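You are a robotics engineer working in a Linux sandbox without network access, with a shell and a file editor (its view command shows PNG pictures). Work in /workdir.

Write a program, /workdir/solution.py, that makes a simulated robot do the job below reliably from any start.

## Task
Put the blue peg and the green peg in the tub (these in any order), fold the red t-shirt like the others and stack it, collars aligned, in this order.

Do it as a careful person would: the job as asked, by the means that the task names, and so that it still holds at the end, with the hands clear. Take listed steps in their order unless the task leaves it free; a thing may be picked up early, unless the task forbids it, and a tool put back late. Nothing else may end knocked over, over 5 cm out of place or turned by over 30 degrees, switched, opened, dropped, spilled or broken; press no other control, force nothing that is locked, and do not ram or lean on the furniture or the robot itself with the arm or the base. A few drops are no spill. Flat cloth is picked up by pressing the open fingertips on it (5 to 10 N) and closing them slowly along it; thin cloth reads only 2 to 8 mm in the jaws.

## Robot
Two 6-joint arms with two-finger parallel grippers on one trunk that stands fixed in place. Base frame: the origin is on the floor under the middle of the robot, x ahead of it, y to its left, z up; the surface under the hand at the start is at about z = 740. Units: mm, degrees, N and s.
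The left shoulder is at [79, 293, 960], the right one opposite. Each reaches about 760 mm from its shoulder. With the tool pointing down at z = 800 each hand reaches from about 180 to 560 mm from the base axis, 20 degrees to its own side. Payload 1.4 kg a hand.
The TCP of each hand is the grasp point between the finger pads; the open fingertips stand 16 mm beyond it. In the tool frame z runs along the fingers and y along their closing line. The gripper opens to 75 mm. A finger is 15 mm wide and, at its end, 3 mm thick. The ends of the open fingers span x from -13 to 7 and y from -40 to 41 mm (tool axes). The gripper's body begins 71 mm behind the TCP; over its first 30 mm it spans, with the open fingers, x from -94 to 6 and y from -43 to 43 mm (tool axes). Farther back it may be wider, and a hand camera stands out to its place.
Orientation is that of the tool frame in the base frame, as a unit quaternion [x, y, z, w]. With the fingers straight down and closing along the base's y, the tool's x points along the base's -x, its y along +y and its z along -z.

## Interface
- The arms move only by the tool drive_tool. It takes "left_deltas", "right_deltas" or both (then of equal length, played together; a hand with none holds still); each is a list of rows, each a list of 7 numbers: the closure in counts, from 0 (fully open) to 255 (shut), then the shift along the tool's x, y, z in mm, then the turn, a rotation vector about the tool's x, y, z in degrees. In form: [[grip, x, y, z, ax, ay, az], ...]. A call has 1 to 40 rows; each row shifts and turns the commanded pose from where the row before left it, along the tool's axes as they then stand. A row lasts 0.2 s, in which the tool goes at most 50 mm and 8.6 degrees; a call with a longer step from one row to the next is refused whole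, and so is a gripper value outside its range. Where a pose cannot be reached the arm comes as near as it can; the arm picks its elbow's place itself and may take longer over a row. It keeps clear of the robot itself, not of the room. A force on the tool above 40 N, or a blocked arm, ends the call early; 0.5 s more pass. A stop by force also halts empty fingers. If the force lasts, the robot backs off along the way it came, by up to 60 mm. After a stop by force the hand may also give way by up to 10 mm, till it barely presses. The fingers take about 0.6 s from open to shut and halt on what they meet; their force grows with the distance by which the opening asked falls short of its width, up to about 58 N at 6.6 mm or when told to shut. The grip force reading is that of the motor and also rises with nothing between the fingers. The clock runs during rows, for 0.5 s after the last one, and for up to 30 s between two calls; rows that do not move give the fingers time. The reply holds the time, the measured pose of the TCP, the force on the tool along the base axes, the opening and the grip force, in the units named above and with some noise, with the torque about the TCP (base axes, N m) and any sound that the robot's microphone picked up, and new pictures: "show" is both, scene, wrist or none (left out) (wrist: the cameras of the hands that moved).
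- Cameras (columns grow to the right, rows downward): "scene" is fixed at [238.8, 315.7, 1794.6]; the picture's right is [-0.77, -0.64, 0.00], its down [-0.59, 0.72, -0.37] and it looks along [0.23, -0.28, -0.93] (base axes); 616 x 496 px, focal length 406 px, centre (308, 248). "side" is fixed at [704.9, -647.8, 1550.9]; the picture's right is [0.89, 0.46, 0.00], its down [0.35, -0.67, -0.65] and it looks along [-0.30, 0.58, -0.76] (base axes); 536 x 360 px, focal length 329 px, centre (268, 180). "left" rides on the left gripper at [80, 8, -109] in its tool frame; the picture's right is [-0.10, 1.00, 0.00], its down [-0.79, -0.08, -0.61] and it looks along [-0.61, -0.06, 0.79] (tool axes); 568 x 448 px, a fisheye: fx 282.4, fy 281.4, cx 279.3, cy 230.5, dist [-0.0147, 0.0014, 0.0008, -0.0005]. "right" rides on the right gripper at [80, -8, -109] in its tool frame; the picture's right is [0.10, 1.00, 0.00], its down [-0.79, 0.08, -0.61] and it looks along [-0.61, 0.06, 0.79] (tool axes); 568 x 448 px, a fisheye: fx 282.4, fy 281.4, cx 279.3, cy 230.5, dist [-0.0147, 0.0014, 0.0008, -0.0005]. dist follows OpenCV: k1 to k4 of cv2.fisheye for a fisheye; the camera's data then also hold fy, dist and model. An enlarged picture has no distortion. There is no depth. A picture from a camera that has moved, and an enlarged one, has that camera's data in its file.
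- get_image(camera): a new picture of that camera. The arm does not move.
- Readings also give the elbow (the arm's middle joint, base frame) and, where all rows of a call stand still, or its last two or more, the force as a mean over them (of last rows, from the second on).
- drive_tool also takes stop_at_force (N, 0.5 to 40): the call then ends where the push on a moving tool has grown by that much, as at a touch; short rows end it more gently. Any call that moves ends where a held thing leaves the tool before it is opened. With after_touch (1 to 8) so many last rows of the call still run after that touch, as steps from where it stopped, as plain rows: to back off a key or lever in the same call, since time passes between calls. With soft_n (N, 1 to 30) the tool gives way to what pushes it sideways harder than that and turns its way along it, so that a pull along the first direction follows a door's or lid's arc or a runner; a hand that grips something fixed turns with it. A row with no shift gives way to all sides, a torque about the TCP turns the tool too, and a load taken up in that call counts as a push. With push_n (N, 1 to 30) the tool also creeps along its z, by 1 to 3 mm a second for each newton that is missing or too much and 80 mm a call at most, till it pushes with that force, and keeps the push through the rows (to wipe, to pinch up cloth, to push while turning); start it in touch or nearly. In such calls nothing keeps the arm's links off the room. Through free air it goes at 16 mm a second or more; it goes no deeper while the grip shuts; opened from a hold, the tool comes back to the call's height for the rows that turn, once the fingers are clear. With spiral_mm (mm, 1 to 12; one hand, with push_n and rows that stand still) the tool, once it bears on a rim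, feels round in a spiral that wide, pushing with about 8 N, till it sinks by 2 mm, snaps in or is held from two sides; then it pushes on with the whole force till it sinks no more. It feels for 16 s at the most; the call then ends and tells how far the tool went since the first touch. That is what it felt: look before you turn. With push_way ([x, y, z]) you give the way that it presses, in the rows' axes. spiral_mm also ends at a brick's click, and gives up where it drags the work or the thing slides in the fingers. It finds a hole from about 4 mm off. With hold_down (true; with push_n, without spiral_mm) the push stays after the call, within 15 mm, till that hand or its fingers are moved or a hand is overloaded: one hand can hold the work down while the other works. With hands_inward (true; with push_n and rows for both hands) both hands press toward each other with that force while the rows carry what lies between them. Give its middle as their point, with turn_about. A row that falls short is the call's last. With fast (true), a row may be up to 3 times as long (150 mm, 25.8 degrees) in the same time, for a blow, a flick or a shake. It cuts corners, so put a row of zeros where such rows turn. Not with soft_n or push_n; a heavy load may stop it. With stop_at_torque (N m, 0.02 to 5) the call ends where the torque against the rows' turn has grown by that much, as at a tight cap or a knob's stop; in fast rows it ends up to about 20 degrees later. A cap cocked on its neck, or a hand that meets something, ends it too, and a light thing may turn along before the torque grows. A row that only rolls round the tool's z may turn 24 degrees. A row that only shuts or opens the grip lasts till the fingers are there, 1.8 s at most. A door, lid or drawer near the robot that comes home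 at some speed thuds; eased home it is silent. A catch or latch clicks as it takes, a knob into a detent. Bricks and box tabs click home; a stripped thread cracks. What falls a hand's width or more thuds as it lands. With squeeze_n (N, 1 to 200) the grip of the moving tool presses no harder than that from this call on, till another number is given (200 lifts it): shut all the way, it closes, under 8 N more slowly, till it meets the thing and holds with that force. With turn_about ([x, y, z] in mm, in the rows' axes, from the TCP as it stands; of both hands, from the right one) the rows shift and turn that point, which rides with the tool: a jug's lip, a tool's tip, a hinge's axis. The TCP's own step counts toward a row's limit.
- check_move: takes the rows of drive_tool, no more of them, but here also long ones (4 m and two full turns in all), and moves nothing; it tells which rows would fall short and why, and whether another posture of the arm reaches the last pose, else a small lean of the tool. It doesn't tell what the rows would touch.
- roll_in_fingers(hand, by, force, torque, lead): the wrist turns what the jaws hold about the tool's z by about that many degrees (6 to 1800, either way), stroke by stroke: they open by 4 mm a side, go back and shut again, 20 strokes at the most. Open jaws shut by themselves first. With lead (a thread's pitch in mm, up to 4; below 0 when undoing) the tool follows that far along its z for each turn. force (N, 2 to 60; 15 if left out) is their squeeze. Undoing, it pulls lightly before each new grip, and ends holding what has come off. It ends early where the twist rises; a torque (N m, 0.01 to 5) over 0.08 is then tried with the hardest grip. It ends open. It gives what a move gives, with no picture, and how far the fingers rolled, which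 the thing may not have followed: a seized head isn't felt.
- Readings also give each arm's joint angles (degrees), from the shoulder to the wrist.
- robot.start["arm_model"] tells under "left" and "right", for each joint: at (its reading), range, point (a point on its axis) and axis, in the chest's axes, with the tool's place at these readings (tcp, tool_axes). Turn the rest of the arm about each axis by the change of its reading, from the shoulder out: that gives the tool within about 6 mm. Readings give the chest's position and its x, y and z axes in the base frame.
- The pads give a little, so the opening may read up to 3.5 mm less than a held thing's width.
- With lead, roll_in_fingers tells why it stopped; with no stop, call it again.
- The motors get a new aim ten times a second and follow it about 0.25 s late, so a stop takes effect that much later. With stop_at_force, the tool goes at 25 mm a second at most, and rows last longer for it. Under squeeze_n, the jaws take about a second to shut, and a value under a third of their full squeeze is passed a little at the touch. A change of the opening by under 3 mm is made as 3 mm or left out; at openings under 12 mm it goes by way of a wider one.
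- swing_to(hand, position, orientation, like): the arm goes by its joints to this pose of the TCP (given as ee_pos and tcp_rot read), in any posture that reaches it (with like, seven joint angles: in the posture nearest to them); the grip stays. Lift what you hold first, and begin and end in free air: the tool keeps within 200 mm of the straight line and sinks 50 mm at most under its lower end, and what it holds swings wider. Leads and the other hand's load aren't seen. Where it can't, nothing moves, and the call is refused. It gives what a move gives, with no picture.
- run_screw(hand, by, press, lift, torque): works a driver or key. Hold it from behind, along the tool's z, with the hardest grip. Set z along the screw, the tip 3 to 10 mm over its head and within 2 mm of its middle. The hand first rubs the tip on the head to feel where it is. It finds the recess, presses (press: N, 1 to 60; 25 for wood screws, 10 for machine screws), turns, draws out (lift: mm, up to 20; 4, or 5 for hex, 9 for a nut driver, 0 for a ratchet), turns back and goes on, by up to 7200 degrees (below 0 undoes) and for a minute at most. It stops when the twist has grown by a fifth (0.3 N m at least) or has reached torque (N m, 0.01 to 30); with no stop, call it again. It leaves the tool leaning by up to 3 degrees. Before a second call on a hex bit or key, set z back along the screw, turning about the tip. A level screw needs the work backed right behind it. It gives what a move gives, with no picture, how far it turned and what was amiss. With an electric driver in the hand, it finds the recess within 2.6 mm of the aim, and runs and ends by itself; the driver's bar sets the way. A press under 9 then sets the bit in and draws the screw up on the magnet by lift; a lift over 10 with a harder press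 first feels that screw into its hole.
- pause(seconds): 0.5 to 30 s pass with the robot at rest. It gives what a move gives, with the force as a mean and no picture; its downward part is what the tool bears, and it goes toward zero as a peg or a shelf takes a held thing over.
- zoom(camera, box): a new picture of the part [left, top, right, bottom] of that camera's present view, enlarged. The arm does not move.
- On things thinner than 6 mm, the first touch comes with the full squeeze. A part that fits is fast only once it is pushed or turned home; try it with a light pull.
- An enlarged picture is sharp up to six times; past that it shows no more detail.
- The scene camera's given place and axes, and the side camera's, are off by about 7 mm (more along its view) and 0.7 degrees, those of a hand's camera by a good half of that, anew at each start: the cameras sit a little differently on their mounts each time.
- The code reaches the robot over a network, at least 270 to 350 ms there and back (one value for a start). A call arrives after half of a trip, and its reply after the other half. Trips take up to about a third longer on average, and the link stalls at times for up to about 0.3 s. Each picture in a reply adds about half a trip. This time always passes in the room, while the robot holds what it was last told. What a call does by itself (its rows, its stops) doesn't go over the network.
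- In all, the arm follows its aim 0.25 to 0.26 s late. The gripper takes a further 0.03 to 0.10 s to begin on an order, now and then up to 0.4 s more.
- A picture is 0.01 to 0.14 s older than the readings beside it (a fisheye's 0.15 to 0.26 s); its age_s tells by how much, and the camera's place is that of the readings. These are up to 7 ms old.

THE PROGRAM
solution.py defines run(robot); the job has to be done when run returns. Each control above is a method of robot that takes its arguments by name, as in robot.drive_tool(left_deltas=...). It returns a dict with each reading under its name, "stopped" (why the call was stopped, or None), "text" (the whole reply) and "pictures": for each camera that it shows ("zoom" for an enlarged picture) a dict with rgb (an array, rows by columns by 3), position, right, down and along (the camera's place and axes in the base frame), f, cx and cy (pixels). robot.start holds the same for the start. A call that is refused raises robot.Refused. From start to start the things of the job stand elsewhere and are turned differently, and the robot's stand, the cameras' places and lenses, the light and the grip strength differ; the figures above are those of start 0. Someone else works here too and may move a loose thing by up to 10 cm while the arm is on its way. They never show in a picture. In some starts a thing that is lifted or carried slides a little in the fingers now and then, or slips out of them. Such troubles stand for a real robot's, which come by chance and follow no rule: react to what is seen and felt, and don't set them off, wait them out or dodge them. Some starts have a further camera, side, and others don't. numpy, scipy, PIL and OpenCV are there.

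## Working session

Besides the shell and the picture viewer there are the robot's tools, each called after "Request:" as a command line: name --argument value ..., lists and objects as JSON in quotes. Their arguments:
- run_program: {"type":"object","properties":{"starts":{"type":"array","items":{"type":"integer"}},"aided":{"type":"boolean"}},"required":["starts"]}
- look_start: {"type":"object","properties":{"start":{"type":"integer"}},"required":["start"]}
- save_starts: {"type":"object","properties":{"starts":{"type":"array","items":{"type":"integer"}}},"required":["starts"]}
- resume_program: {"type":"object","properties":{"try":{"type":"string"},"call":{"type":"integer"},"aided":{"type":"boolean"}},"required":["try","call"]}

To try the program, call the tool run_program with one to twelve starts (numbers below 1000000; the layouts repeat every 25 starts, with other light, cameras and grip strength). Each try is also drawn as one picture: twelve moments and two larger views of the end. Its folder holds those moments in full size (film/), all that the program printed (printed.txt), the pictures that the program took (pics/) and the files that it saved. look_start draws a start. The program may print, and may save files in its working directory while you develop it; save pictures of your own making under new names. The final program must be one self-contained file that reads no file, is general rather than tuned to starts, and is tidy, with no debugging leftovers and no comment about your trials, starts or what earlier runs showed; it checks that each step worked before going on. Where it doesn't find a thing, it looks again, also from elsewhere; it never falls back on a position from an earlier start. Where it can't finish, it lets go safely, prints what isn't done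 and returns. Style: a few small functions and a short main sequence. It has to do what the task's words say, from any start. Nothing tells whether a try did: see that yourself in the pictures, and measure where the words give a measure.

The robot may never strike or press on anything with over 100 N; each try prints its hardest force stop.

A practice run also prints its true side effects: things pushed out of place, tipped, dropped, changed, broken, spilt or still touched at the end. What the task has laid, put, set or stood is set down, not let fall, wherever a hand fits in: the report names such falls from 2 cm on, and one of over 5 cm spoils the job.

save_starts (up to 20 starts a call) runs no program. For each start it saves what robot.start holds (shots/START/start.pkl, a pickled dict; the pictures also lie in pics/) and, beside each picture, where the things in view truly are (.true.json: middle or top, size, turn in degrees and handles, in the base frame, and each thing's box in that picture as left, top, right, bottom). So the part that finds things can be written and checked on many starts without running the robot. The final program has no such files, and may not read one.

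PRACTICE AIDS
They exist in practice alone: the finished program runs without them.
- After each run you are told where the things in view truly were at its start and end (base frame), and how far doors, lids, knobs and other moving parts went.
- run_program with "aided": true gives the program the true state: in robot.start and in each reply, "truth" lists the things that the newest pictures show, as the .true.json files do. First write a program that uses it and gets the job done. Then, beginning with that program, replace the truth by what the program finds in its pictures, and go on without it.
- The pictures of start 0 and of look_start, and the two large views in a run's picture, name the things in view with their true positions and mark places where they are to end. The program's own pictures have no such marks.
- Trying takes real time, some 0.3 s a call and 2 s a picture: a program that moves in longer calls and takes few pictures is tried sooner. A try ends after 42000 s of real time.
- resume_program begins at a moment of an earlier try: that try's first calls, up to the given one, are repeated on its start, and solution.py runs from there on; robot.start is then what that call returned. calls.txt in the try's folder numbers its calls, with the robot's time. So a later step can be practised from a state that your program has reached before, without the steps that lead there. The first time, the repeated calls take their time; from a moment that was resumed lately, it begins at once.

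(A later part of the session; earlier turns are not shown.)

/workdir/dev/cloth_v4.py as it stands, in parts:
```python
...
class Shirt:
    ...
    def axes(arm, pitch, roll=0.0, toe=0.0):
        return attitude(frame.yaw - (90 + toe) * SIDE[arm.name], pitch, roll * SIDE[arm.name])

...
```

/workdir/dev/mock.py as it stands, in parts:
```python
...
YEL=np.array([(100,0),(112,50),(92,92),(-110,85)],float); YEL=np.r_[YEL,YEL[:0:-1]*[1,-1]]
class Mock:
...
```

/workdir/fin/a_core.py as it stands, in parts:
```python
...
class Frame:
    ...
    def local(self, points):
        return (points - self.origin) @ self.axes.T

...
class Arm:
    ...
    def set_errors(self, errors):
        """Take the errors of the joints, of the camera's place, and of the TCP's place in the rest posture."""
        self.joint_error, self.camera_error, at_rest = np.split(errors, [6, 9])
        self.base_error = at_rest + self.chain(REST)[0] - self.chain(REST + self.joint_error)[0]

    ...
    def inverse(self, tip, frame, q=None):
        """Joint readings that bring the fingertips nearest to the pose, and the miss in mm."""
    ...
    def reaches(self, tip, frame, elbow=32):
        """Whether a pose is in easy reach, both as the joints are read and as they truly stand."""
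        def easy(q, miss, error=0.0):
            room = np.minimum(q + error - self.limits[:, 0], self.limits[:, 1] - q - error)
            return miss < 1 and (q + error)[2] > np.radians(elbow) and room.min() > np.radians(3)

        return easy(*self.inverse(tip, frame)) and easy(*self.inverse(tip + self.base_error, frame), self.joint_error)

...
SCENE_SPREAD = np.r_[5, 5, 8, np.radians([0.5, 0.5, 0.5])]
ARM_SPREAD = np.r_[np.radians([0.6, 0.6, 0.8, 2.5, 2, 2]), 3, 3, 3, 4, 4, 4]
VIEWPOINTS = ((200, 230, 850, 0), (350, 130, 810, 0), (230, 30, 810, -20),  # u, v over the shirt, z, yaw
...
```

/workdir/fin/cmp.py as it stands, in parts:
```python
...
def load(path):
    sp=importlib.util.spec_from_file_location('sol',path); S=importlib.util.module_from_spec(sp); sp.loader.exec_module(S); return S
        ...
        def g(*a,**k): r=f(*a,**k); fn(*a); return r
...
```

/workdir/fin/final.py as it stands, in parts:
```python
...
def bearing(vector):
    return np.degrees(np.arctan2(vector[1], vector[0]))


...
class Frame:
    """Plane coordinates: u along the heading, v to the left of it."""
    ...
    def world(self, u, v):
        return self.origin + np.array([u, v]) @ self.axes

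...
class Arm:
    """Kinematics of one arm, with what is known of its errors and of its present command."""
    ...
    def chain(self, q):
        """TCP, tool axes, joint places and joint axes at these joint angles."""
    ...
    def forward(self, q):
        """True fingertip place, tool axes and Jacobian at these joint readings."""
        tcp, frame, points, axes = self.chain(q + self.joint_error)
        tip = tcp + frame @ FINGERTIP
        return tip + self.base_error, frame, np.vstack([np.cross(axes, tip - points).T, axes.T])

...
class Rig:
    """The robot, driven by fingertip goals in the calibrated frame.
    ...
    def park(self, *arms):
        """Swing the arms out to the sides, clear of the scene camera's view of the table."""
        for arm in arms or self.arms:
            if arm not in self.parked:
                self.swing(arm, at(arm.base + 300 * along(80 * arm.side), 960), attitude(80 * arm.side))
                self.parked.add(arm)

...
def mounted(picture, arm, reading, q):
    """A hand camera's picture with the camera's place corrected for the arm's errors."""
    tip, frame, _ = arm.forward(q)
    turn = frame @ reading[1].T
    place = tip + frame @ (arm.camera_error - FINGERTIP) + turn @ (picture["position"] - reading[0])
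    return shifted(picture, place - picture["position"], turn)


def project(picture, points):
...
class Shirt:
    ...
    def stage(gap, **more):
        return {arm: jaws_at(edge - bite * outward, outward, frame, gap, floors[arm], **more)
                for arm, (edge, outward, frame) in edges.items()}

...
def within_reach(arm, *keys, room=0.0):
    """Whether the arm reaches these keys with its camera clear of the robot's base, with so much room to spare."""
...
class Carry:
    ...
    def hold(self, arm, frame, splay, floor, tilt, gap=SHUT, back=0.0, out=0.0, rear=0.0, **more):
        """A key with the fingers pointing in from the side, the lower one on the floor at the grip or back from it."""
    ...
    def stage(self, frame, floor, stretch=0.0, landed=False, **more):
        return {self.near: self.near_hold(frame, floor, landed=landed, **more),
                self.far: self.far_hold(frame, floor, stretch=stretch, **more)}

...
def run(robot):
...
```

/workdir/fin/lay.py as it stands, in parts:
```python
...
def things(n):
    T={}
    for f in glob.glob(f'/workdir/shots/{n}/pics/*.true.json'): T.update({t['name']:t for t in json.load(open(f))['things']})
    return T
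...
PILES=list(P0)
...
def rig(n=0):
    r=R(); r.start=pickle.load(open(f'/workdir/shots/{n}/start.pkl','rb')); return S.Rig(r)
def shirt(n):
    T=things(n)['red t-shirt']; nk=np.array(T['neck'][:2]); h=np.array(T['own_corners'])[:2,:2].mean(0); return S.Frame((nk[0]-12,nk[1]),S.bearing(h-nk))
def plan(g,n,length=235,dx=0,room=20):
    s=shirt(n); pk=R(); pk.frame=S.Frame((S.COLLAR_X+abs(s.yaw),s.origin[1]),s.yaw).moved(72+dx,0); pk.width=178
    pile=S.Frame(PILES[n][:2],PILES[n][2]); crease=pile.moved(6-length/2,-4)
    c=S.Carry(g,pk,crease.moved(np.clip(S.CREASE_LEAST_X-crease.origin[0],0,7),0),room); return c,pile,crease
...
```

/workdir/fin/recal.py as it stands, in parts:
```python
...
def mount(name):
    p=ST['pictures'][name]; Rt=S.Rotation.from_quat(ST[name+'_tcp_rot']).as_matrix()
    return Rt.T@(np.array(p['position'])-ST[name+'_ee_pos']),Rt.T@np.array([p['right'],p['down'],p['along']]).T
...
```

```bash
cd /workdir/fin && sed -i 's/ARM_SPREAD = np.r_\[np.radians(\[0.6, 0.6, 0.8, 2.5, 2, 2\]), 3, 3, 3, 4, 4, 4\]/ARM_SPREAD = np.r_[np.radians([0.6, 0.6, 0.8, 2.5, 2, 2]), 3, 3, 3, 2.5, 2.5, 2.5]/' a_core.py && grep -n "^ARM_SPREAD" a_core.py && ./mk.sh && python3 undefined.py; cat cmp.py; nproc; cat rc4.py rc6.py
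```

```text
559:ARM_SPREAD = np.r_[np.radians([0.6, 0.6, 0.8, 2.5, 2, 2]), 3, 3, 3, 2.5, 2.5, 2.5]
1384 final.py
python3.13: No module named pyflakes
unused {'run'}
unused methods []
import sys,os,json,importlib.util,traceback,io,contextlib
sys.path.insert(0,'/workdir/dev')
import numpy as np, mock
from mock import Mock,YEL,PILES
def load(path):
    sp=importlib.util.spec_from_file_location('sol',path); S=importlib.util.module_from_spec(sp); sp.loader.exec_module(S); return S
def trial(path,n,shirt,pile):
    S=load(path); S.FRICTION_LAG*=0; S.LAG_PER_REACH*=0; S.STEADY_SAG*=0; S.STIFFNESS*=1e6
    m=Mock(S,n,S.Frame(shirt[:2],shirt[2]),S.Frame(pile[:2],pile[2])); log=[]; old=hasattr(S,'P')
    if old:
        S.say=S.truth=S.say_picture=S.dump=S.side_view=lambda *a,**k:None; S.Rig.move=S._move
        S.P.update(brush=30,across=85,side=-4,ahead=6+float(os.environ.get('EXTRA',0)))
    def after(name,fn):
        f=getattr(S,name)
        def g(*a,**k): r=f(*a,**k); fn(*a); return r
        setattr(S,name,g)
    def hem(rig,sh,side,*a): m.stage[side]=1; m.shirt.origin[0]+=6
    def slv(rig,sh,side,*a): m.stage[side]=2
    after('fold_hem',hem); after('fold_sleeve',slv)
    td=S.Rig.touch_down
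    def touch(rig,stage):
        who=[f.name for f in traceback.extract_stack()]
        if 'slide_into_reach' in who: m.shirt.origin[0]=S.COLLAR_X+abs(m.shirt.yaw)-np.clip(abs(m.shirt.world(445,0)[1])-55,0,45)/3
        if 'fold_collar' in who: m.poly=m.shirt.origin+np.array([(50,90),(262,85),(262,-85),(50,-90)])@m.shirt.axes
        return td(rig,stage)
    S.Rig.touch_down=touch
    def col(*a): m.poly=m.shirt.world(170,0)+YEL@m.shirt.axes*1.03; m.z=754
    def stk(*a): m.poly=m.pile.origin+YEL@m.pile.axes*1.03; m.z=794
    after('fold_collar',col); after('stack' if old else 'place_on_pile',stk)
    d=m.drive_tool
    def drive(**k):
        r=d(**k); who=[f.name for f in traceback.extract_stack() if f.filename==path][-4:]
        log.append((who,{a:(len(v) if 'deltas' in a else v) for a,v in k.items()},np.r_[r['left_ee_pos'],r['right_ee_pos'],100*r['left_tcp_rot']*np.sign(r['left_tcp_rot'][1]),100*r['right_tcp_rot']*np.sign(r['right_tcp_rot'][1]),r['left_grip_width'],r['right_grip_width']],
             {a:np.array(v) for a,v in k.items() if 'deltas' in a})); return r
    m.drive_tool=drive
    rig=S.Rig(m)
    try: S.stack_shirt(rig,S.fold_shirt(rig))
    except Exception: print('FAILED',traceback.format_exc()[-600:])
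    return log,m.warn
if __name__=='__main__':
    os.chdir('/tmp')
    for n in map(int,sys.argv[1:] or range(13)):
        T={t['name']:t for t in json.load(open(f'/workdir/shots/{n}/pics/000_scene.true.json'))['things']}['red t-shirt']
        nk=np.array(T['neck'][:2]); h=np.array(T['own_corners'])[:2,:2].mean(0); yaw=np.degrees(np.arctan2(*(h-nk)[::-1]))
        sh=(nk[0]-12,nk[1],yaw); pile=PILES[n]
        if 'MIRROR' in os.environ:
            b,w=trial('/workdir/fin/final.py',n,(sh[0],-sh[1],-sh[2]),(pile[0],-pile[1],-pile[2])); print(n,len(b),w); continue
        a,_=trial('/workdir/dev/build027.py',n,sh,pile); b,w=trial('/workdir/fin/final.py',n,sh,pile)
        print('==',n,len(a),len(b),w)
        for x,y in zip(a,b):
            rows=max(np.abs(x[3][k]-y[3][k]).max() for k in x[3]) if x[1]==y[1] else -1
            if x[1]!=y[1] or np.abs(x[2]-y[2]).max()>2.5 or rows>2.5: print('  ',x[0][:2],y[0][:2],x[1],y[1],np.abs(x[2]-y[2]).max().round(1),round(rows,1))
2
import tru
from recal import *
import os,lay,inspect,time,multiprocessing as mp,importlib.util
cv2.setNumThreads(0)
sp=importlib.util.spec_from_file_location('O','/workdir/fin/old_final.py'); O=importlib.util.module_from_spec(sp); sp.loader.exec_module(O)
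SRC=inspect.getsource(S.fit_errors)
def variant(sub=(),g={}):
    s=SRC
    for a,b in sub: assert a in s,a; s=s.replace(a,b)
    s=s.replace("    return 3 * np.median","    rig.cost=np.sum(residuals(x,1.5)**2); rig.x=x\n    return 3 * np.median")
    G=dict(S.__dict__); G.update(g); exec(s,G); return G['fit_errors']
POSES=dict(near=([270,90,744],S.attitude(-100,24)),mid=([420,200,744],S.attitude(0)),hem=([620,150,744],S.attitude(0,35)),pile=([330,400,790],S.leaning(0,-90,45)),across=([330,-280,790],S.leaning(-10,-95,72)),peg=([520,430,744],S.attitude(20,5)))
def work_q(arm):
    M=np.diag([1,arm.side,1]); k=arm.joint_error,getattr(arm,'base_error',0); arm.joint_error,arm.base_error=np.zeros(6),0
    Q=[arm.inverse(M@t,M@f@M)[0] for t,f in POSES.values()]; arm.joint_error,arm.base_error=k; return Q
def score(d,name):
    rig,ov,views,fs=load(d); t=time.process_time()
    if name=='old':
        r=R(); r.start=ST; og=O.Rig(r); m=O.fit_errors(og,ov,[(getattr(og,v[0].name),*v[1:]) for v in views]); rig.cost=0; rig.x=np.zeros(30); rig.scene_error=og.scene_error
        for a,b in zip(rig.arms,og.arms): a.joint_error,a.camera_error,a.base_error=b.joint_error,b.camera_error,np.zeros(3)
    else: m=variant(**V[name])(rig,ov,views)
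    t=time.process_time()-t; e=tru.true_scene(d,ov)[0]
    c=lambda e:tru.corners(S.red_outline(S.shifted(ov,e[:3],S.spin(e[3:])),744)); err=c(rig.scene_error)-c(e)
    lat=[v for k,v in later(rig,fs) if v==v][:-1]
    tips=np.array([[(a.forward(q)[0]-a.chain(q)[0]-a.chain(q)[1]@S.FINGERTIP)*[1,a.side,1] for q in work_q(a)] for a in rig.arms])
    return dict(row=np.r_[m,rig.cost,err[:2].mean(0),err[2:].mean(0),np.median(lat),np.sort(lat)[-1],t],x=rig.x,tips=tips,lat=lat)
V={'new':{}}
def job(a): return score(*a)
def table(names,ds=tru.DS):
    with mp.Pool(2) as p: r=p.map(job,[(d,n) for n in names for d in ds])
    return {n:r[i*len(ds):(i+1)*len(ds)] for i,n in enumerate(names)}
def summary(T):
    for n,r in T.items():
        X=np.array([x['row'] for x in r]); L=np.concatenate([x['lat'] for x in r])
        print(n,'mean',X.mean(0),'sd',X.std(0)[2:6],'later 50/90/98',np.percentile(L,[50,90,98]))
        x=np.array([k['x'] for k in r]); a=x[:,6:].reshape(len(r),2,-1)
        if n!='old': print('  scene',x[:,:6].mean(0),x[:,:6].std(0),'\n  left ',a[:,0].mean(0),'\n  right',a[:,1].mean(0),'\n  sd   ',a.reshape(2*len(r),-1).std(0))
        tp=np.concatenate([k['tips'] for k in r]); print('  tips',*tp.mean(0)); print('    sd',*tp.std(0))
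if __name__=='__main__':
    T=table(['old','new']); pickle.dump(T,open('rc4.pkl','wb'))
    for i,d in enumerate(tru.DS): print(d[-12:],*[' '.join(f'{v:5.1f}' for v in T[n][i]['row'])+' |' for n in T])
    summary(T)
"""held-out test: calibrate as the program does, then compare with a calibration from all probe views"""
from rc4 import *
import rc4
RUNS={320:'039_start320',318:'039_start318',300:'038_start300',331:'039_start331'}
def probe(n,rig):
    P=pickle.load(open(f'/workdir/runs/041_start{n}/probe.pkl','rb')); V=[]
    for v in P['views']:
        p=v['p']; px=v['px'][::5]; st=-S.rays(p,px)[:,2]; px,st=px[st>.2],st[st>.2]
        if len(px)>25 and not v['again']: V.append((getattr(rig,v['arm']),v['reading'],v['q'],p,px,1/(1+(p['position'][2]-S.TABLE)/st**2/p['f'])))
    return P['overview'],V
def scene(rig,ov): return S.shifted(ov,rig.scene_error[:3],S.spin(rig.scene_error[3:]))
def job(n):
    best,ov,views,fs=load('/workdir/runs/'+RUNS[n]); pov,PV=probe(n,best); variant()(best,pov,PV+views); out={}
    for name in ['old',*VS]:
        rig,ov,views,fs=load('/workdir/runs/'+RUNS[n])
        if name=='old':
            r=R(); r.start=ST; og=O.Rig(r); O.fit_errors(og,ov,[(getattr(og,v[0].name),*v[1:]) for v in views]); rig.scene_error=og.scene_error
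            for a,b in zip(rig.arms,og.arms): a.joint_error,a.camera_error,a.base_error=b.joint_error,b.camera_error,np.zeros(3)
        else: variant(**VS[name])(rig,ov,views)
        E=[]
        for a,b in zip(rig.arms,best.arms):
            M=np.diag([1,a.side,1])
            for t,f in POSES.values():
                t=M@t; seen=S.at(S.on_plane(scene(rig,ov),S.project(scene(best,ov),t[None]),t[2])[0],t[2]); q=a.inverse(seen,M@f@M)[0]
                E.append(M@(b.forward(q)[0]-t))
        out[name]=np.array(E).reshape(2,-1,3)
    return out
sp=lambda j,c,r:dict(g=dict(ARM_SPREAD=np.r_[np.radians(j),[c]*3,r]))
VS={'new':{},'r2.5':sp([.6,.6,.8,2.5,2,2],3,[2.5]*3),'c2':sp([.5,.5,.6,2.5,1.5,2],2.3,[3,2.5,3])}
if __name__=='__main__':
    with mp.Pool(2) as p: T=p.map(job,RUNS)
    print(list(POSES))
    for name in T[0]:
        E=np.concatenate([t[name] for t in T]); print(name,'rms',np.sqrt((E**2).mean((0,1))),'\n mean',*E.mean(0),'\n max ',*np.abs(E).max(0))
```

```bash
cd /workdir/fin && (time python3 full.py 0) 2>&1 | tail -20; (time python3 stk.py) 2>&1 | tail -30
```

```text
fit 0.12534591142608278
done: blue peg into the tub
done: green peg into the tub
brushed
done: fold the red t-shirt
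overhang at the crease, right, collar and left edges (mm): [3. 1. 3. 3.]
done: stack it neatly
126 set() {'blue': array([-4.,  5.]), 'green': array([ -3., -23.])} 19

real	0m19.165s
user	0m19.752s
sys	0m0.473s
0 ([0, -20], [0, -25]) [ 0.  0. 60.] [ 0.  0. 63.]   
1 ([-15, -25], [-15, -25]) [ 0.  0. 60.] [ 0.  0. 66.]   
2 ([-15, -25], [-15, -25]) [ 0.  0. 60.] [ 0.  0. 66.]   
3 ([-5, -25], [-5, -25]) [ 0.  0. 60.] [ 0.  0. 65.]   
4 ([-20, -25], [-25, -25]) [ 0.  0. 60.] [ 0.  0. 66.]   
5 ([-15, -25], [-15, -25]) [ 0.  0. 60.] [ 0.  0. 66.]   
6 ([20, -25], [35, -25]) [ 0.  0. 60.] [ 0.  0. 66.]   
7 ([0, -25], [0, -25]) [ 0.  0. 60.] [ 0.  0. 66.]   
8 ([-20, -25], [-20, -25]) [ 0.  0. 60.] [ 0.  0. 66.]   
9 ([5, -25], [5, -25]) [ 0.  0. 60.] [ 0.  0. 66.]   
10 ([0, -25], [0, -25]) [ 0.  0. 60.] [ 0.  0. 65.]   
11 ([-10, -25], [-10, -25]) [ 0.  0. 60.] [ 0.  0. 63.]   
12 ([-25, -25], [-35, -25]) [ 0.  0. 60.] [ 0.  0. 68.]   
13 ([-15, -25], [-15, -25]) [ 0.  0. 60.] [ 0.  0. 64.]   
14 ([0, -25], [0, -25]) [ 0.  0. 60.] [ 0.  0. 66.]   
15 ([20, -25], [30, -25]) [ 0.  0. 60.] [ 0.  0. 66.]   
16 ([-5, -25], [-5, -25]) [ 0.  0. 60.] [ 0.  0. 67.]   
17 ([0, -25], [0, -25]) [ 0.  0. 60.] [ 0.  0. 63.] [np.float64(6.3), 'right', ['place_on_pile', 'carry_over']]  
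18 ([5, -25], [5, -25]) [ 0.  0. 60.] [ 0.  0. 66.]   
19 ([-25, -25], [-25, -25]) [ 0.  0. 60.] [ 0.  0. 66.]   
20 ([-15, -25], [-15, -25]) [ 0.  0. 60.] [ 0.  0. 66.]   
21 ([0, -25], [0, -25]) [ 0.  0. 60.] [ 0.  0. 63.]   
22 ([0, -25], [0, -25]) [ 0.  0. 60.] [ 0.  0. 63.]   
23 ([5, -25], [5, -25]) [ 0.  0. 60.] [ 0.  0. 66.]   
24 ([0, -20], [0, -25]) [ 0.  0. 60.] [ 0.  0. 66.]   

real	1m21.373s
user	1m21.116s
sys	0m0.113s
```

```bash
cd /workdir/fin && cat finals.py recal.py | head -70; cat > feas.py <<'EOF'
"""planning feasibility under random arm errors, old vs new"""
import sys,numpy as np,multiprocessing as mp,collections,cv2,os
os.environ['OMP_NUM_THREADS']='1'
import lay
from lay import S
def job(seed):
    rng=np.random.default_rng(seed); g=lay.rig(); n=seed%25; out=[]
    for a in g.arms:
        e=rng.normal(size=12)*S.ARM_SPREAD*np.r_[[1.2]*6,[1]*6]; a.set_errors(e)
    try:
        c,pile,crease=lay.plan(g,n,length=rng.uniform(225,245),dx=rng.uniform(-8,8))
        r=(crease.local(c.goal.origin).round(),crease.local(c.release.origin).round(),c.u,c.stretch)
        return seed,'ok',r
    except S.Trouble as t: return seed,str(t),[np.degrees(a.joint_error).round(1) for a in g.arms]
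if __name__=='__main__':
    with mp.Pool(2) as p: R=p.map(job,range(int(sys.argv[1])))
    print(collections.Counter(r[1] for r in R))
    for r in R:
        if r[1]!='ok': print(r[0]%25,*r)
    ok=[r for r in R if r[1]=='ok']
    for n in range(25): print(n,[ (int(r[2][0][0]),int(r[2][1][1])) for r in ok if r[0]%25==n])
EOF
time timeout 560 python3 feas.py 200
```

```text
import sys,glob,json,importlib.util,numpy as np,cv2
sp=importlib.util.spec_from_file_location('S','/workdir/fin/final.py'); S=importlib.util.module_from_spec(sp); sp.loader.exec_module(S)
def pic(f):
    p=json.load(open(f[:-4]+'.json')); p={k:(np.array(v) if isinstance(v,list) else v) for k,v in p.items()}; p['rgb']=cv2.imread(f)[:,:,::-1].copy(); return p
def ortho(p,c,z,rad=165,s=0.85):
    rgb,_=S.top_view(p,c,rad,z,s); return np.ascontiguousarray(rgb[::-1,::-1,::-1])
if __name__=='__main__':
    ims=[]
    for d in sorted(glob.glob(f'/workdir/runs/{sys.argv[1]}_start*'),key=lambda d:int(d.split('start')[-1])):
        p=pic(sorted(glob.glob(d+'/pics/*_right.png'))[-1]); o=S.red_outline(p,800)
        im=ortho(p,S.centroid(o) if o is not None else p['position'][:2],795); cv2.putText(im,d.split('start')[-1],(5,22),0,.8,(255,255,255),2); ims.append(im)
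    while len(ims)%4: ims.append(ims[0]*0)
    cv2.imwrite('/workdir/m0.png',np.vstack([np.hstack(ims[i:i+4]) for i in range(0,len(ims),4)]))
import sys,glob,pickle,numpy as np,cv2
from finals import S,pic
from scipy.spatial import cKDTree
np.set_printoptions(precision=1,suppress=True,linewidth=200)
class R: pass
ST=pickle.load(open('/workdir/shots/0/start.pkl','rb'))
def mount(name):
    p=ST['pictures'][name]; Rt=S.Rotation.from_quat(ST[name+'_tcp_rot']).as_matrix()
    return Rt.T@(np.array(p['position'])-ST[name+'_ee_pos']),Rt.T@np.array([p['right'],p['down'],p['along']]).T
def state(rig,f):
    p=pic(f); name='left' if 'left' in f else 'right'; arm=getattr(rig,name); off,A=mount(name)
    Rt=S.Rotation.from_matrix(np.array([p['right'],p['down'],p['along']]).T@A.T).as_matrix(); tcp=p['position']-Rt@off
    keep=arm.joint_error,arm.base_error; arm.joint_error,arm.base_error=np.zeros(6),0; q,_=arm.inverse(tcp+Rt@S.FINGERTIP,Rt); arm.joint_error,arm.base_error=keep
    return arm,(tcp,Rt),q,p
def load(d):
    r=R(); r.start=ST; rig=S.Rig(r); fs=sorted(glob.glob(d+'/pics/*.png')); fs=[f for f in fs if '/000_' not in f]
    zs=[i for i,f in enumerate(fs) if 'zoom' in f]; views=[]
    for f in fs[zs[1]+1:zs[2]]:
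        arm,reading,q,p=state(rig,f); px=S.edge_pixels(p)[::5]; st=-S.rays(p,px)[:,2]; px,st=px[st>.2],st[st>.2]
        views.append((arm,reading,q,p,px,1/(1+(p['position'][2]-S.TABLE)/st**2/p['f'])))
    return rig,pic(fs[zs[1]]),views,fs
def misses(rig,view,scene):
    arm,reading,q,p=view[:4]; m=S.mounted(p,arm,reading,q); seen=S.on_plane(m,S.edge_pixels(p),S.CLOTH+2)
    seen=seen[np.linalg.norm(seen-m['position'][:2],axis=1)<280]
    o=S.red_outline(S.shifted(scene,rig.scene_error[:3],S.spin(rig.scene_error[3:])),S.CLOTH)
    return np.median(cKDTree(o).query(seen)[0]) if len(seen)>100 else np.nan
def later(rig,fs):
    out=[]
    for a,b in zip(fs[16:],fs[17:]):
        if 'zoom' in a and 'zoom' not in b and S.red_outline(pic(a),744) is not None: out.append((b.split('/')[-1][:5],round(float(misses(rig,state(rig,b),pic(a))),1)))
    return out
if __name__=='__main__':
  for d in sys.argv[1:]:
    rig,ov,views,fs=load('/workdir/runs/'+d)
    print(d,len(views),'raw',np.array([misses(rig,v,ov) for v in views])); print(' raw later',later(rig,fs))
    print(' fit',S.fit_errors(rig,ov,views),np.array([misses(rig,v,ov) for v in views]),[len(v[4]) for v in views])
    print(' scene',rig.scene_error/S.SCENE_SPREAD,*[np.r_[a.joint_error,a.camera_error]/S.ARM_SPREAD for a in rig.arms]); print(' later',later(rig,fs))
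Counter({'ok': 200})
0 [(0, 0), (0, 0), (0, 0), (0, 0), (0, 0), (0, 0), (0, 0), (0, 0)]
1 [(6, 0), (11, 28), (5, 10), (0, 6), (5, 22), (6, 10), (5, 10), (9, 10)]
2 [(0, 0), (0, 0), (0, 0), (0, 0), (0, 0), (0, 0), (0, 0), (0, 0)]
3 [(0, 0), (0, 0), (0, 0), (0, 0), (0, 0), (0, 0), (0, 0), (0, 0)]
4 [(0, 6), (0, 0), (0, 0), (0, 0), (0, 0), (0, 0), (0, 0), (0, 0)]
5 [(7, 0), (5, 0), (4, 0), (5, 0), (4, 0), (4, 0), (7, 0), (7, 0)]
6 [(0, 52), (0, 46), (0, 34), (0, 28), (0, 70), (0, 34), (0, 52), (0, 58)]
7 [(0, 0), (0, 0), (0, 0), (0, 0), (0, 0), (0, 0), (0, 0), (0, 0)]
8 [(5, 28), (5, 22), (0, 10), (0, 34), (0, 10), (5, 10), (0, 6), (5, 28)]
9 [(0, 10), (0, 10), (0, 10), (0, 10), (0, 0), (0, 6), (0, 6), (0, 0)]
10 [(0, 0), (0, 0), (0, 0), (0, 0), (0, 0), (0, 0), (0, 0), (0, 0)]
11 [(0, 0), (0, 0), (0, 0), (0, 0), (0, 0), (0, 0), (0, 0), (0, 0)]
12 [(5, 76), (0, 76), (10, 64), (10, 76), (0, 82), (0, 76), (0, 52), (5, 52)]
13 [(0, 0), (0, 0), (0, 0), (0, 0), (0, 0), (0, 0), (0, 6), (0, 0)]
14 [(0, 0), (0, 0), (0, 0), (0, 0), (0, 0), (0, 0), (0, 0), (0, 0)]
15 [(0, 22), (0, 52), (0, 58), (0, 34), (0, 40), (0, 22), (0, 34), (0, 34)]
16 [(0, 28), (0, 16), (0, 10), (0, 0), (0, 6), (0, 10), (0, 10), (0, 6)]
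17 [(0, 0), (0, 0), (0, 0), (0, 0), (0, 0), (0, 0), (0, 0), (0, 0)]
18 [(0, 0), (0, 0), (0, 0), (0, 0), (0, 0), (0, 0), (0, 0), (0, 0)]
19 [(5, 22), (5, 22), (5, 28), (5, 10), (5, 28), (5, 40), (5, 28), (0, 40)]
20 [(0, 0), (0, 0), (0, 0), (0, 0), (0, 0), (1, 0), (0, 0), (0, 0)]
21 [(0, 0), (0, 0), (0, 0), (0, 0), (0, 0), (0, 0), (0, 0), (0, 0)]
22 [(0, 0), (0, 0), (0, 0), (0, 0), (0, 0), (0, 0), (0, 0), (0, 0)]
23 [(0, 16), (0, 6), (0, 0), (0, 0), (0, 0), (0, 0), (0, 0), (0, 0)]
24 [(0, 0), (0, 0), (0, 0), (0, 0), (0, 0), (0, 0), (0, 0), (0, 0)]
real	4m56.219s
user	9m7.823s
sys	0m0.427s
```

```bash
cd /workdir/fin && cat ../dev/mock.py
```

```text
import sys,os,pickle,json,importlib.util,traceback,copy
import numpy as np,cv2
from scipy.spatial.transform import Rotation
def load_solution():
    sp=importlib.util.spec_from_file_location('sol','/workdir/solution.py'); S=importlib.util.module_from_spec(sp); sp.loader.exec_module(S); return S
FLAT=np.array([(0,55),(22,125),(35,165),(111,256),(199,200),(185,164),(443,163)],float)
def side_poly(stage):
    return [FLAT,np.array([(0,55),(22,125),(100,196),(160,232),(220,170),(280,105),(340,88),(443,80)]),np.array([(0,55),(22,96),(160,90),(443,79)])][stage]
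YEL=np.array([(100,0),(112,50),(92,92),(-110,85)],float); YEL=np.r_[YEL,YEL[:0:-1]*[1,-1]]
class Mock:
    class Refused(Exception): pass
    def __init__(s,S,n,shirt=None,pile=None):
        s.S=S; s.start=pickle.load(open(f'/workdir/shots/{n}/start.pkl','rb')); s.arms={k:S.Arm(k,s.start) for k in S.SIDE}
        s.cmd={k:a.reading for k,a in s.arms.items()}; s.w=dict(left=75.,right=75.); s.t=0; s.shirt=shirt; s.pile=pile; s.stage={1:0,-1:0}; s.poly=None; s.warn=set(); s.cache={}
        s.mount={}
        for k,a in s.arms.items():
            p=s.start['pictures'][k]; t,R=a.reading; s.mount[k]=(R.T@(p['position']-t),{x:R.T@np.array(p[x]) for x in('right','down','along')})
    def polygon(s):
        if s.poly is not None: return s.poly
        return s.shirt.origin+np.r_[[[12,0]],side_poly(s.stage[1]),side_poly(s.stage[-1])[::-1]*[1,-1]]@s.shirt.axes
    def render(s,p):
        S=s.S; im=np.zeros(p['rgb'].shape,np.uint8); im[:]=(140,128,112)
        for poly,z,c in ((s.pile.origin+YEL@s.pile.axes,774,(220,190,60)),(s.polygon(),getattr(s,'z',744),(170,55,60))):
            d=np.concatenate([np.linspace(a,b,30) for a,b in zip(poly,np.roll(poly,-1,0))]); cv2.fillPoly(im,[np.clip(S.project(p,np.c_[d,np.full(len(d),z)]),-5000,5000).round().astype(np.int32)],c)
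        return dict(p,rgb=im)
    def reply(s,show=None,hands=()):
        r=dict(stopped=None,text='',time_s=s.t,pictures={})
        for k,a in s.arms.items():
            t,R=a.chain(a.q)[:2]; j=np.zeros(7); j[s.S.JOINTS]=np.degrees(a.q)
            r.update({k+'_joint angles':j,k+'_grip_width':s.w[k],k+'_ee_pos':t,k+'_tcp_rot':Rotation.from_matrix(R).as_quat(),k+'_wrist_force':[0,0,0]})
            if show and k in hands: r['pictures'][k]=s.render(dict(s.start['pictures'][k],position=t+R@s.mount[k][0],**{x:R@v for x,v in s.mount[k][1].items()}))
        return r
    def goto(s,k,t,R,seed):
        a=s.arms[k]; s.cmd[k]=(t,R); a.q,miss=a.inverse(t+R@s.S.FINGERTIP,R,a.q if seed else None); tip=t+R@s.S.FINGERTIP; cam=tip+R@[80,0,-125]
        who=[f.name for f in traceback.extract_stack() if f.filename.endswith('solution.py') and f.name not in('play','move','_logged','together','peek','swing')][-2:]
        if miss>2: s.warn.add(f'{k} miss {who}')
        if abs(cam[1])<450 and cam[0]<184 and cam[2]<885: s.warn.add(f'{k} camera {who}')
        if abs(tip[1])<450 and tip[2]<850 and tip[0]<170+60*abs(R[0,1])**.5: s.warn.add(f'{k} tip {who}')
    def drive_tool(s,left_deltas=None,right_deltas=None,show=None,**o):
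        hands=[]
        for k,rows in (('left',left_deltas),('right',right_deltas)):
            if not rows: continue
            hands.append(k); assert len(rows)<=40
            for g,*d in rows:
                assert np.linalg.norm(d[:3])<=50 and np.linalg.norm(d[3:])<=8.6 and 0<=g<=255
                t,R=s.cmd[k]; s.goto(k,t+R@d[:3],R@s.S.spin(np.radians(d[3:])),True); s.w[k]=max(7,75*(1-g/255))
        s.t+=0.8+0.2*len(left_deltas or right_deltas); return s.reply(show,hands)
    def pause(s,seconds): return s.reply()
    def swing_to(s,hand,position,orientation):
        s.goto(hand,np.array(position),Rotation.from_quat(orientation).as_matrix(),False); s.t+=2; return s.reply()
    def zoom(s,camera,box):
        p=s.start['pictures']['scene']; k=616/max(box[2]-box[0],box[3]-box[1])
        return dict(pictures=dict(zoom=s.render(dict(p,f=p['f']*k,cx=(p['cx']-box[0])*k,cy=(p['cy']-box[1])*k,rgb=np.zeros((int((box[3]-box[1])*k),int((box[2]-box[0])*k),3))))))
def trial(n,shirt,pile):
    S=load_solution(); S.FRICTION_LAG*=0; S.LAG_PER_REACH*=0; S.STEADY_SAG*=0; S.STIFFNESS*=1e6
    m=Mock(S,n,S.Frame(shirt[:2],shirt[2]),S.Frame(pile[:2],pile[2])); log=[]
    S.say=lambda *a: log.append(' '.join(map(str,a))); S.truth=S.say_picture=S.dump=S.side_view=lambda *a,**k:None
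    if hasattr(S,'_move'): S.Rig.move=S._move
    def after(name,fn):
        f=getattr(S,name)
        def g(*a,**k): r=f(*a,**k); fn(*a); return r
        setattr(S,name,g)
    def hem(rig,sh,side,*a): m.stage[side]=1; m.shirt.origin[0]+=6
    def slv(rig,sh,side,*a): m.stage[side]=2
    after('fold_hem',hem); after('fold_sleeve',slv)
    td=S.Rig.touch_down
    def touch(rig,stage):
        who=[f.name for f in traceback.extract_stack()]
        if 'slide_into_reach' in who: m.shirt.origin[0]=S.COLLAR_X+abs(m.shirt.yaw)-np.clip(abs(m.shirt.world(445,0)[1])-55,0,45)/3
        if 'fold_collar' in who: m.poly=m.shirt.origin+np.array([(50,90),(262,85),(262,-85),(50,-90)])@m.shirt.axes
        return td(rig,stage)
    S.Rig.touch_down=touch
    def col(*a): m.poly=m.shirt.world(170,0)+YEL@m.shirt.axes*1.03; m.z=754
    def stk(*a): m.poly=m.pile.origin+YEL@m.pile.axes*1.03; m.z=794
    after('fold_collar',col); after('stack',stk)
    rig=S.Rig(m); S.P.update(S.VARIANTS.get(n,{}) if isinstance(getattr(S,'VARIANTS',0),dict) else {})
    try: S.fold_and_stack(rig)
    except Exception: log.append('FAILED '+traceback.format_exc()[-500:])
    return log,m.warn
PILES=[(339,-402,4),(276,-421,-1),(298,-392,3),(355,-392,20),(289,-352,10),(272,-333,-2),(347,-464,-20),(319,-392,0),(291,-449,12),(311,-453,-2),(342,-431,6),(327,-391,11),(290,-488,23)]
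if __name__=='__main__':
    import re; os.chdir('/tmp')
    for n in map(int,sys.argv[2:] or range(13)):
        T={t['name']:t for t in json.load(open(f'/workdir/shots/{n}/pics/000_scene.true.json'))['things']}['red t-shirt']
        nk=np.array(T['neck'][:2]); h=np.array(T['own_corners'])[:2,:2].mean(0); yaw=np.degrees(np.arctan2(*(h-nk)[::-1]))
        sh=eval(os.environ['SH']) if 'SH' in os.environ else (nk[0]-12,nk[1],yaw)
        log,warn=trial(n,sh,eval(os.environ['PI']) if 'PI' in os.environ else PILES[n]); print('==',n,warn or '')
        for l in log:
            if re.search(sys.argv[1],l): print('  ',l)
```

```bash
cd /workdir/fin && cat > fullerr.py <<'EOF'
"""whole dry run under random arm errors that the calibration is given"""
import os
os.environ['OMP_NUM_THREADS']='1'; os.environ['OPENBLAS_NUM_THREADS']='1'
import sys,json,traceback,time,io,contextlib,multiprocessing as mp
import numpy as np,cv2
cv2.setNumThreads(0)
from cmp import load,Mock,YEL
import lay
class M(Mock):
    def draw(s,p):
        p=Mock.render(s,p); S=s.S; im=p['rgb']
        def poly(f,a,b,z,c,r=0):
            q=np.array([f.world(x*(a-r)+r*np.cos(t),y*(b-r)+r*np.sin(t)) for k,(x,y) in enumerate(((1,1),(-1,1),(-1,-1),(1,-1))) for t in np.linspace(k*np.pi/2,(k+1)*np.pi/2,6)])
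            d=np.concatenate([np.linspace(a,b,6) for a,b in zip(q,np.roll(q,-1,0))]); cv2.fillPoly(im,[np.clip(S.project(p,np.c_[d,np.full(len(d),z)]),-5000,5000).round().astype(np.int32)],c)
        poly(s.tub,65,50,790,(240,240,235),20); poly(s.tub,61,46,790,(200,200,195),17)
        for k,f in s.pegs.items():
            if s.held.get(k) is None: poly(f,41,11,748,dict(blue=(50,90,200),green=(50,160,80))[k])
        return p
    def render(s,p):
        if p.get('model')!='fisheye': return s.draw(p)
        k=min(s.arms,key=lambda k:np.linalg.norm(s.arms[k].chain(s.arms[k].q)[0]+s.arms[k].chain(s.arms[k].q)[1]@s.mount[k][0]-p['position']))
        q=s.arms[k].q; return dict(p,rgb=s.draw(s.S.mounted(p,s.true[k],s.arms[k].chain(q)[:2],q))['rgb'])
    def drive_tool(s,**k):
        r=super().drive_tool(**k); S=s.S; s.n+=1
        for h,a in s.arms.items():
            tip,R,_=s.true[h].forward(a.q)
            for c,f in s.pegs.items():
                if s.w[h]<8 and s.held.get(c) is None and np.linalg.norm(tip[:2]-f.origin)<15 and tip[2]<770: s.held[c]=h
                if s.held.get(c)==h and s.w[h]>30: s.held[c]=None; s.pegs[c]=S.Frame(tip[:2]+(15*s.tub.axes[1]*(1 if c=='blue' else -1) if tip[1]<-100 else 0),S.bearing(np.cross(R[:,1],S.UP)))
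        return r
def job(seed):
    n=seed%25; rng=np.random.default_rng(seed); os.chdir('/tmp'); S=load('/workdir/fin/final.py'); S.FRICTION_LAG*=0; S.LAG_PER_REACH*=0; S.STEADY_SAG*=0; S.STIFFNESS*=1e6
    T=lay.things(n); sh=lay.shirt(n); m=M(S,n,S.Frame(sh.origin,sh.yaw),S.Frame(lay.PILES[n][:2],lay.PILES[n][2]))
    pos=lambda t:t.get('centre',t.get('top'))[:2]
    tub=next((t for k,t in T.items() if 'tub' in k),None); m.tub=S.Frame(pos(tub),tub['yaw']) if tub else S.Frame((580,-380),70)
    m.pegs={c:(S.Frame(pos(T[c+' peg']),T[c+' peg']['yaw']) if c+' peg' in T else S.Frame((400,400),100)) for c in ('blue','green')}; m.held={}; m.n=0
    E={k:rng.normal(size=12)*S.ARM_SPREAD*np.r_[[1.2]*6,[1]*6] for k in S.SIDE}; m.true={k:S.Arm(k,m.start) for k in S.SIDE}
    for k in E: m.true[k].set_errors(E[k])
    def calibrate(rig):
        rig.park()
        for a in rig.arms: a.set_errors(E[a.name])
    S.calibrate=calibrate
    def after(name,fn):
        f=getattr(S,name)
        def g(*a,**k): r=f(*a,**k); fn(r,*a); return r
        setattr(S,name,g)
    def hem(r,rig,sh,side,*a): m.stage[side]=1
    def slv(r,rig,sh,side,*a): m.stage[side]=2
    def col(*a): m.poly=m.shirt.world(170,0)+YEL*[.85,1]@m.shirt.axes*1.03; m.z=754
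    def br(*a): m.poly=m.shirt.world(170,0)+YEL@m.shirt.axes*1.03
    def stk(*a): m.poly=m.pile.origin+YEL@m.pile.axes*1.03; m.z=794
    after('fold_hem',hem); after('fold_sleeve',slv); after('fold_collar',col); after('brush_collar',br); after('place_on_pile',stk)
    td=S.Rig.touch_down
    def touch(rig,stage):
        who=[f.name for f in traceback.extract_stack()]
        if 'slide_into_reach' in who: m.shirt.origin[0]=S.COLLAR_X+abs(m.shirt.yaw)-np.clip(abs(m.shirt.world(445,0)[1])-55,0,45)/3
        if 'fold_collar' in who: m.poly=m.shirt.origin+np.array([(50,90),(262,85),(262,-85),(50,-90)])@m.shirt.axes
        return td(rig,stage)
    S.Rig.touch_down=touch
    lg=S.let_go_safely
    def let(rig,t):
        print([f.name for f in traceback.extract_tb(t.__traceback__)][-4:],end=' ')
        lg(rig,t)
    S.let_go_safely=let
    out=io.StringIO()
    with contextlib.redirect_stdout(out): S.run(m)
    return seed,m.n,[l for l in out.getvalue().split('\n') if l and not l.startswith(('done','overhang'))][:4]
if __name__=='__main__':
    with mp.Pool(2) as p:
        for r in p.imap(job,range(int(sys.argv[1]),int(sys.argv[2]))): print(*r,flush=True)
EOF
python3 -c "
import lay
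print({k:{a:b for a,b in v.items() if a in('centre','top','yaw')} for k,v in lay.things(3).items()})"; time timeout 570 python3 fullerr.py 0 50
```

```text
{'blue peg': {'centre': [470.0, 269.0, 747.0], 'yaw': -137.0}, 'peg tub': {'top': [647.0, -342.0, 744.0], 'yaw': -73.0}, 'green peg': {'centre': [444.0, 348.0, 747.0], 'yaw': 159.0}, 'red t-shirt': {'centre': [440.0, -22.0, 742.0]}, 'black key stem': {'centre': [370.0, 830.0, 764.0], 'yaw': -90.0}, 'brass contact rail': {'centre': [435.0, 777.0, 755.0], 'yaw': -90.0}, 'folded yellow t-shirt': {'centre': [355.0, -392.0, 771.0], 'yaw': -70.0}, 'folded blue t-shirt': {'centre': [368.0, -393.0, 750.0], 'yaw': -73.0}}
0 110 []
1 110 []
2 110 []
3 110 []
4 106 []
5 110 []
6 110 []
7 110 []
8 107 []
9 110 []
10 130 ["['place_on_pile', 'carry_over', 'together', 'commands'] trouble: the right hand cannot reach [ 417. -450.  937.]", "['place_on_pile', 'carry_over', 'together', 'commands'] trouble: the right hand cannot reach [ 417. -450.  937.]", "['place_on_pile', 'carry_over', 'together', 'commands'] trouble: the right hand cannot reach [ 417. -450.  937.]", "['run', 'stack_shirt'] trouble: the red t-shirt is not on the pile"]
11 110 []
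12 110 []
13 106 []
14 77 ["['set_down', 'move', 'together', 'commands'] trouble: the left hand cannot reach [404.  29. 820.]", "['set_down', 'move', 'together', 'commands'] trouble: the left hand cannot reach [404.  29. 820.]", "['set_down', 'move', 'together', 'commands'] trouble: the left hand cannot reach [404.  29. 820.]", "['set_down', 'move', 'together', 'commands'] trouble: the left hand cannot reach [404.  29. 820.]"]
15 110 []
16 110 []
17 110 []
18 110 []
19 110 []
20 110 []
21 106 []
22 110 []
23 110 []
24 110 []
25 110 []
26 110 []
27 110 []
28 110 []
29 106 []
30 110 []
31 130 ["['place_on_pile', 'carry_over', 'together', 'commands'] trouble: the right hand cannot reach [ 420. -461.  938.]", "['place_on_pile', 'carry_over', 'together', 'commands'] trouble: the right hand cannot reach [ 420. -461.  938.]", "['place_on_pile', 'carry_over', 'together', 'commands'] trouble: the right hand cannot reach [ 420. -461.  938.]", "['run', 'stack_shirt'] trouble: the red t-shirt is not on the pile"]
32 110 []
33 107 []
34 110 []
35 110 []
36 110 []
37 110 []
38 106 []
39 110 []
40 130 ["['place_on_pile', 'carry_over', 'together', 'commands'] trouble: the right hand cannot reach [ 415. -464.  938.]", "['place_on_pile', 'carry_over', 'together', 'commands'] trouble: the right hand cannot reach [ 415. -464.  938.]", "['place_on_pile', 'carry_over', 'together', 'commands'] trouble: the right hand cannot reach [ 414. -461.  938.]", "['run', 'stack_shirt'] trouble: the red t-shirt is not on the pile"]
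41 110 []
42 130 ["['place_on_pile', 'carry_over', 'together', 'commands'] trouble: the right hand cannot reach [ 455. -417.  938.]", "['place_on_pile', 'carry_over', 'together', 'commands'] trouble: the right hand cannot reach [ 452. -405.  938.]", "['place_on_pile', 'carry_over', 'together', 'commands'] trouble: the right hand cannot reach [ 452. -405.  938.]", "['run', 'stack_shirt'] trouble: the red t-shirt is not on the pile"]
43 110 []
44 110 []
45 110 []
46 106 []
47 110 []
48 110 []
49 114 ["['g', 'fold_hem', 'pinch_edges', 'check_unmoved'] trouble: the red t-shirt is not where it was seen"]
real	7m57.970s
user	15m33.253s
sys	0m9.320s
```

```bash
cd /workdir/fin && cat > why.py <<'EOF'
import numpy as np,lay,sys
from lay import S
np.set_printoptions(precision=1,suppress=True,linewidth=200)
g=lay.rig(); print(np.degrees(g.right.limits).T)
for seed in (10,31,40,42,17):
    rng=np.random.default_rng(seed); E={k:rng.normal(size=12)*S.ARM_SPREAD*np.r_[[1.2]*6,[1]*6] for k in S.SIDE}
    for a in g.arms: a.set_errors(E[a.name])
    c,pile,crease=lay.plan(g,seed%25); a=c.near
    print(seed,'err',np.degrees(a.joint_error),a.base_error,'over',c.over.origin,c.over.yaw,c.high)
    for tilt in (50,35,20,11,5,0,-5,-10):
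        k=c.hold(a,c.over,c.last_splay[a],c.high,tilt,out=-4,rear=0.6*25*tilt/50); q,m=a.inverse(k['tip'],k['frame'])
        print('   ',tilt,k['tip'],np.degrees(q),round(m,1),a.reaches(k['tip'],k['frame'],24),S.within_reach(a,k))
EOF
python3 why.py
```

```text
[[-148.  -88.   18.  -88.    2. -118.]
 [ 173.  118.  175.   88.  178.  118.]]
10 err [-0.2 -0.  -0.9 -3.4  0.7 -4.4] [-21.5   5.1  -0.1] over [ 336.  -435.7] 6 937.0
    50 [ 416.6 -472.5  943.1] [-39.7  85.6  18.   88.   47.5 -18.3] 202.9 False False
    35 [ 416.9 -471.7  941.6] [-35.9  77.6  18.   88.   58.6 -13. ] 162.9 False False
    20 [ 417.1 -471.1  939.7] [-31.3  68.1  18.   88.   70.9  -8. ] 128.0 False False
    11 [ 417.2 -470.9  938.5] [-28.2  61.   18.   88.   78.9  -4.9] 123.9 False False
    5 [ 417.2 -470.8  937.7] [-26.   52.8  34.   88.   84.5  -2.8] 66.3 False False
    0 [ 417.2 -470.8  937. ] [-24.1  47.8  44.   88.   89.3  -0.9] 26.3 False False
    -5 [ 417.2 -470.8  936.3] [-22.2  44.4  50.2  88.   94.2   1. ] 0.0 False False
    -10 [ 417.2 -470.9  935.6] [-20.2  41.8  55.2  84.1  99.2   3. ] 0.1 True True
31 err [-0.4  0.5  0.4 -5.2  1.4 -1.4] [-19.8   7.9   3.3] over [ 362.1 -403.5] -20 937.0
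    50 [ 418.4 -472.   943.1] [-44.5  54.   48.5  88.   38.5   1.6] 42.5 False False
    35 [ 419.1 -471.4  941.6] [-40.1  50.6  46.4  88.   52.9   6.9] 35.0 False False
    20 [ 419.5 -471.   939.7] [-34.7  47.9  45.4  88.   67.8  11.9] 29.6 False False
    11 [ 419.6 -470.8  938.5] [-31.1  47.   44.9  88.   77.1  15.1] 28.3 False False
    5 [ 419.7 -470.8  937.7] [-28.7  46.8  44.5  88.   83.3  17.4] 29.0 False False
    0 [ 419.7 -470.7  937. ] [-26.6  46.9  44.   88.   88.6  19.3] 31.0 False False
    -5 [ 419.7 -470.8  936.3] [-24.6  47.3  43.2  88.   93.8  21.5] 34.7 False False
    -10 [ 419.6 -470.8  935.6] [-22.5  48.2  42.   88.   99.   23.8] 40.7 False False
40 err [ 0.3 -0.4 -0.9 -4.   0.8 -0.5] [-19.6   1.5  -3.2] over [ 350.  -407.3] -13.0 937.0
    50 [ 414.2 -468.4  943.1] [-43.6  65.8  22.4  88.   40.7  -6.5] 144.4 False False
    35 [ 414.8 -467.7  941.6] [-39.2  56.7  34.8  88.   54.4  -0.5] 88.8 False False
    20 [ 415.1 -467.2  939.7] [-33.9  50.3  42.1  88.   68.8   5.2] 51.5 False False
    11 [ 415.3 -467.1  938.5] [-30.3  47.5  45.3  88.   77.9   8.6] 35.1 False False
    5 [ 415.3 -467.   937.7] [-27.9  46.2  47.   88.   84.   10.9] 26.7 False False
    0 [ 415.3 -467.   937. ] [-25.8  45.4  48.2  88.   89.2  13. ] 21.3 False False
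    -5 [ 415.3 -467.   936.3] [-23.7  44.9  49.2  88.   94.4  15.1] 17.5 False False
    -10 [ 415.3 -467.   935.6] [-21.6  44.8  49.8  88.   99.6  17.4] 15.6 False False
42 err [ 0.   0.8  0.4 -2.6  0.9 -2.3] [-10.4   7.1   7.2] over [ 380.1 -380.8] -2.0 937.0
    50 [ 454.8 -428.5  943.1] [-36.   77.3  18.   88.   41.8  -7.9] 136.4 False False
    35 [ 455.2 -427.7  941.6] [-31.8  70.6  18.   88.   54.9  -2.3] 113.6 False False
    20 [ 455.5 -427.2  939.7] [-26.8  63.3  18.   88.   69.    2.9] 100.8 False False
    11 [ 455.6 -427.   938.5] [-23.4  57.4  24.1  88.   77.9   6. ] 80.2 False False
    5 [ 455.6 -426.9  937.7] [-21.1  53.   33.1  88.   84.    8.3] 46.6 False False
    0 [ 455.6 -426.9  937. ] [-19.1  50.7  37.4  88.   89.1  10.2] 29.7 False False
    -5 [ 455.6 -426.9  936.3] [-17.1  49.1  40.5  88.   94.3  12.3] 17.4 False False
    -10 [ 455.6 -427.   935.6] [-15.1  48.1  42.9  88.   99.5  14.4] 8.4 False False
17 err [-1.5  1.3  0.6 -1.4  3.2  0. ] [-0.  15.   8.2] over [ 380.1 -380.8] -2.0 937.0
    50 [ 454.8 -428.5  943.1] [-35.9  76.4  18.   88.   40.  -12.3] 137.9 False False
    35 [ 455.2 -427.7  941.6] [-31.7  68.9  18.   88.   53.   -6.4] 113.4 False False
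    20 [ 455.5 -427.2  939.7] [-26.7  60.1  19.1  88.   66.9  -1.1] 101.9 False False
    11 [ 455.6 -427.   938.5] [-23.3  51.8  35.5  88.   75.7   2.2] 40.4 False False
    5 [ 455.6 -426.9  937.7] [-21.   48.7  40.7  88.   81.7   4.6] 18.5 False False
    0 [ 455.6 -426.9  937. ] [-19.   46.8  43.9  88.   86.8   6.5] 4.7 False False
    -5 [ 455.6 -426.9  936.3] [-16.9  45.3  46.6  86.9  91.9   8.6] 0.0 False False
    -10 [ 455.6 -427.   935.6] [-14.9  44.2  48.9  85.3  97.2  10.8] 0.1 False False
```

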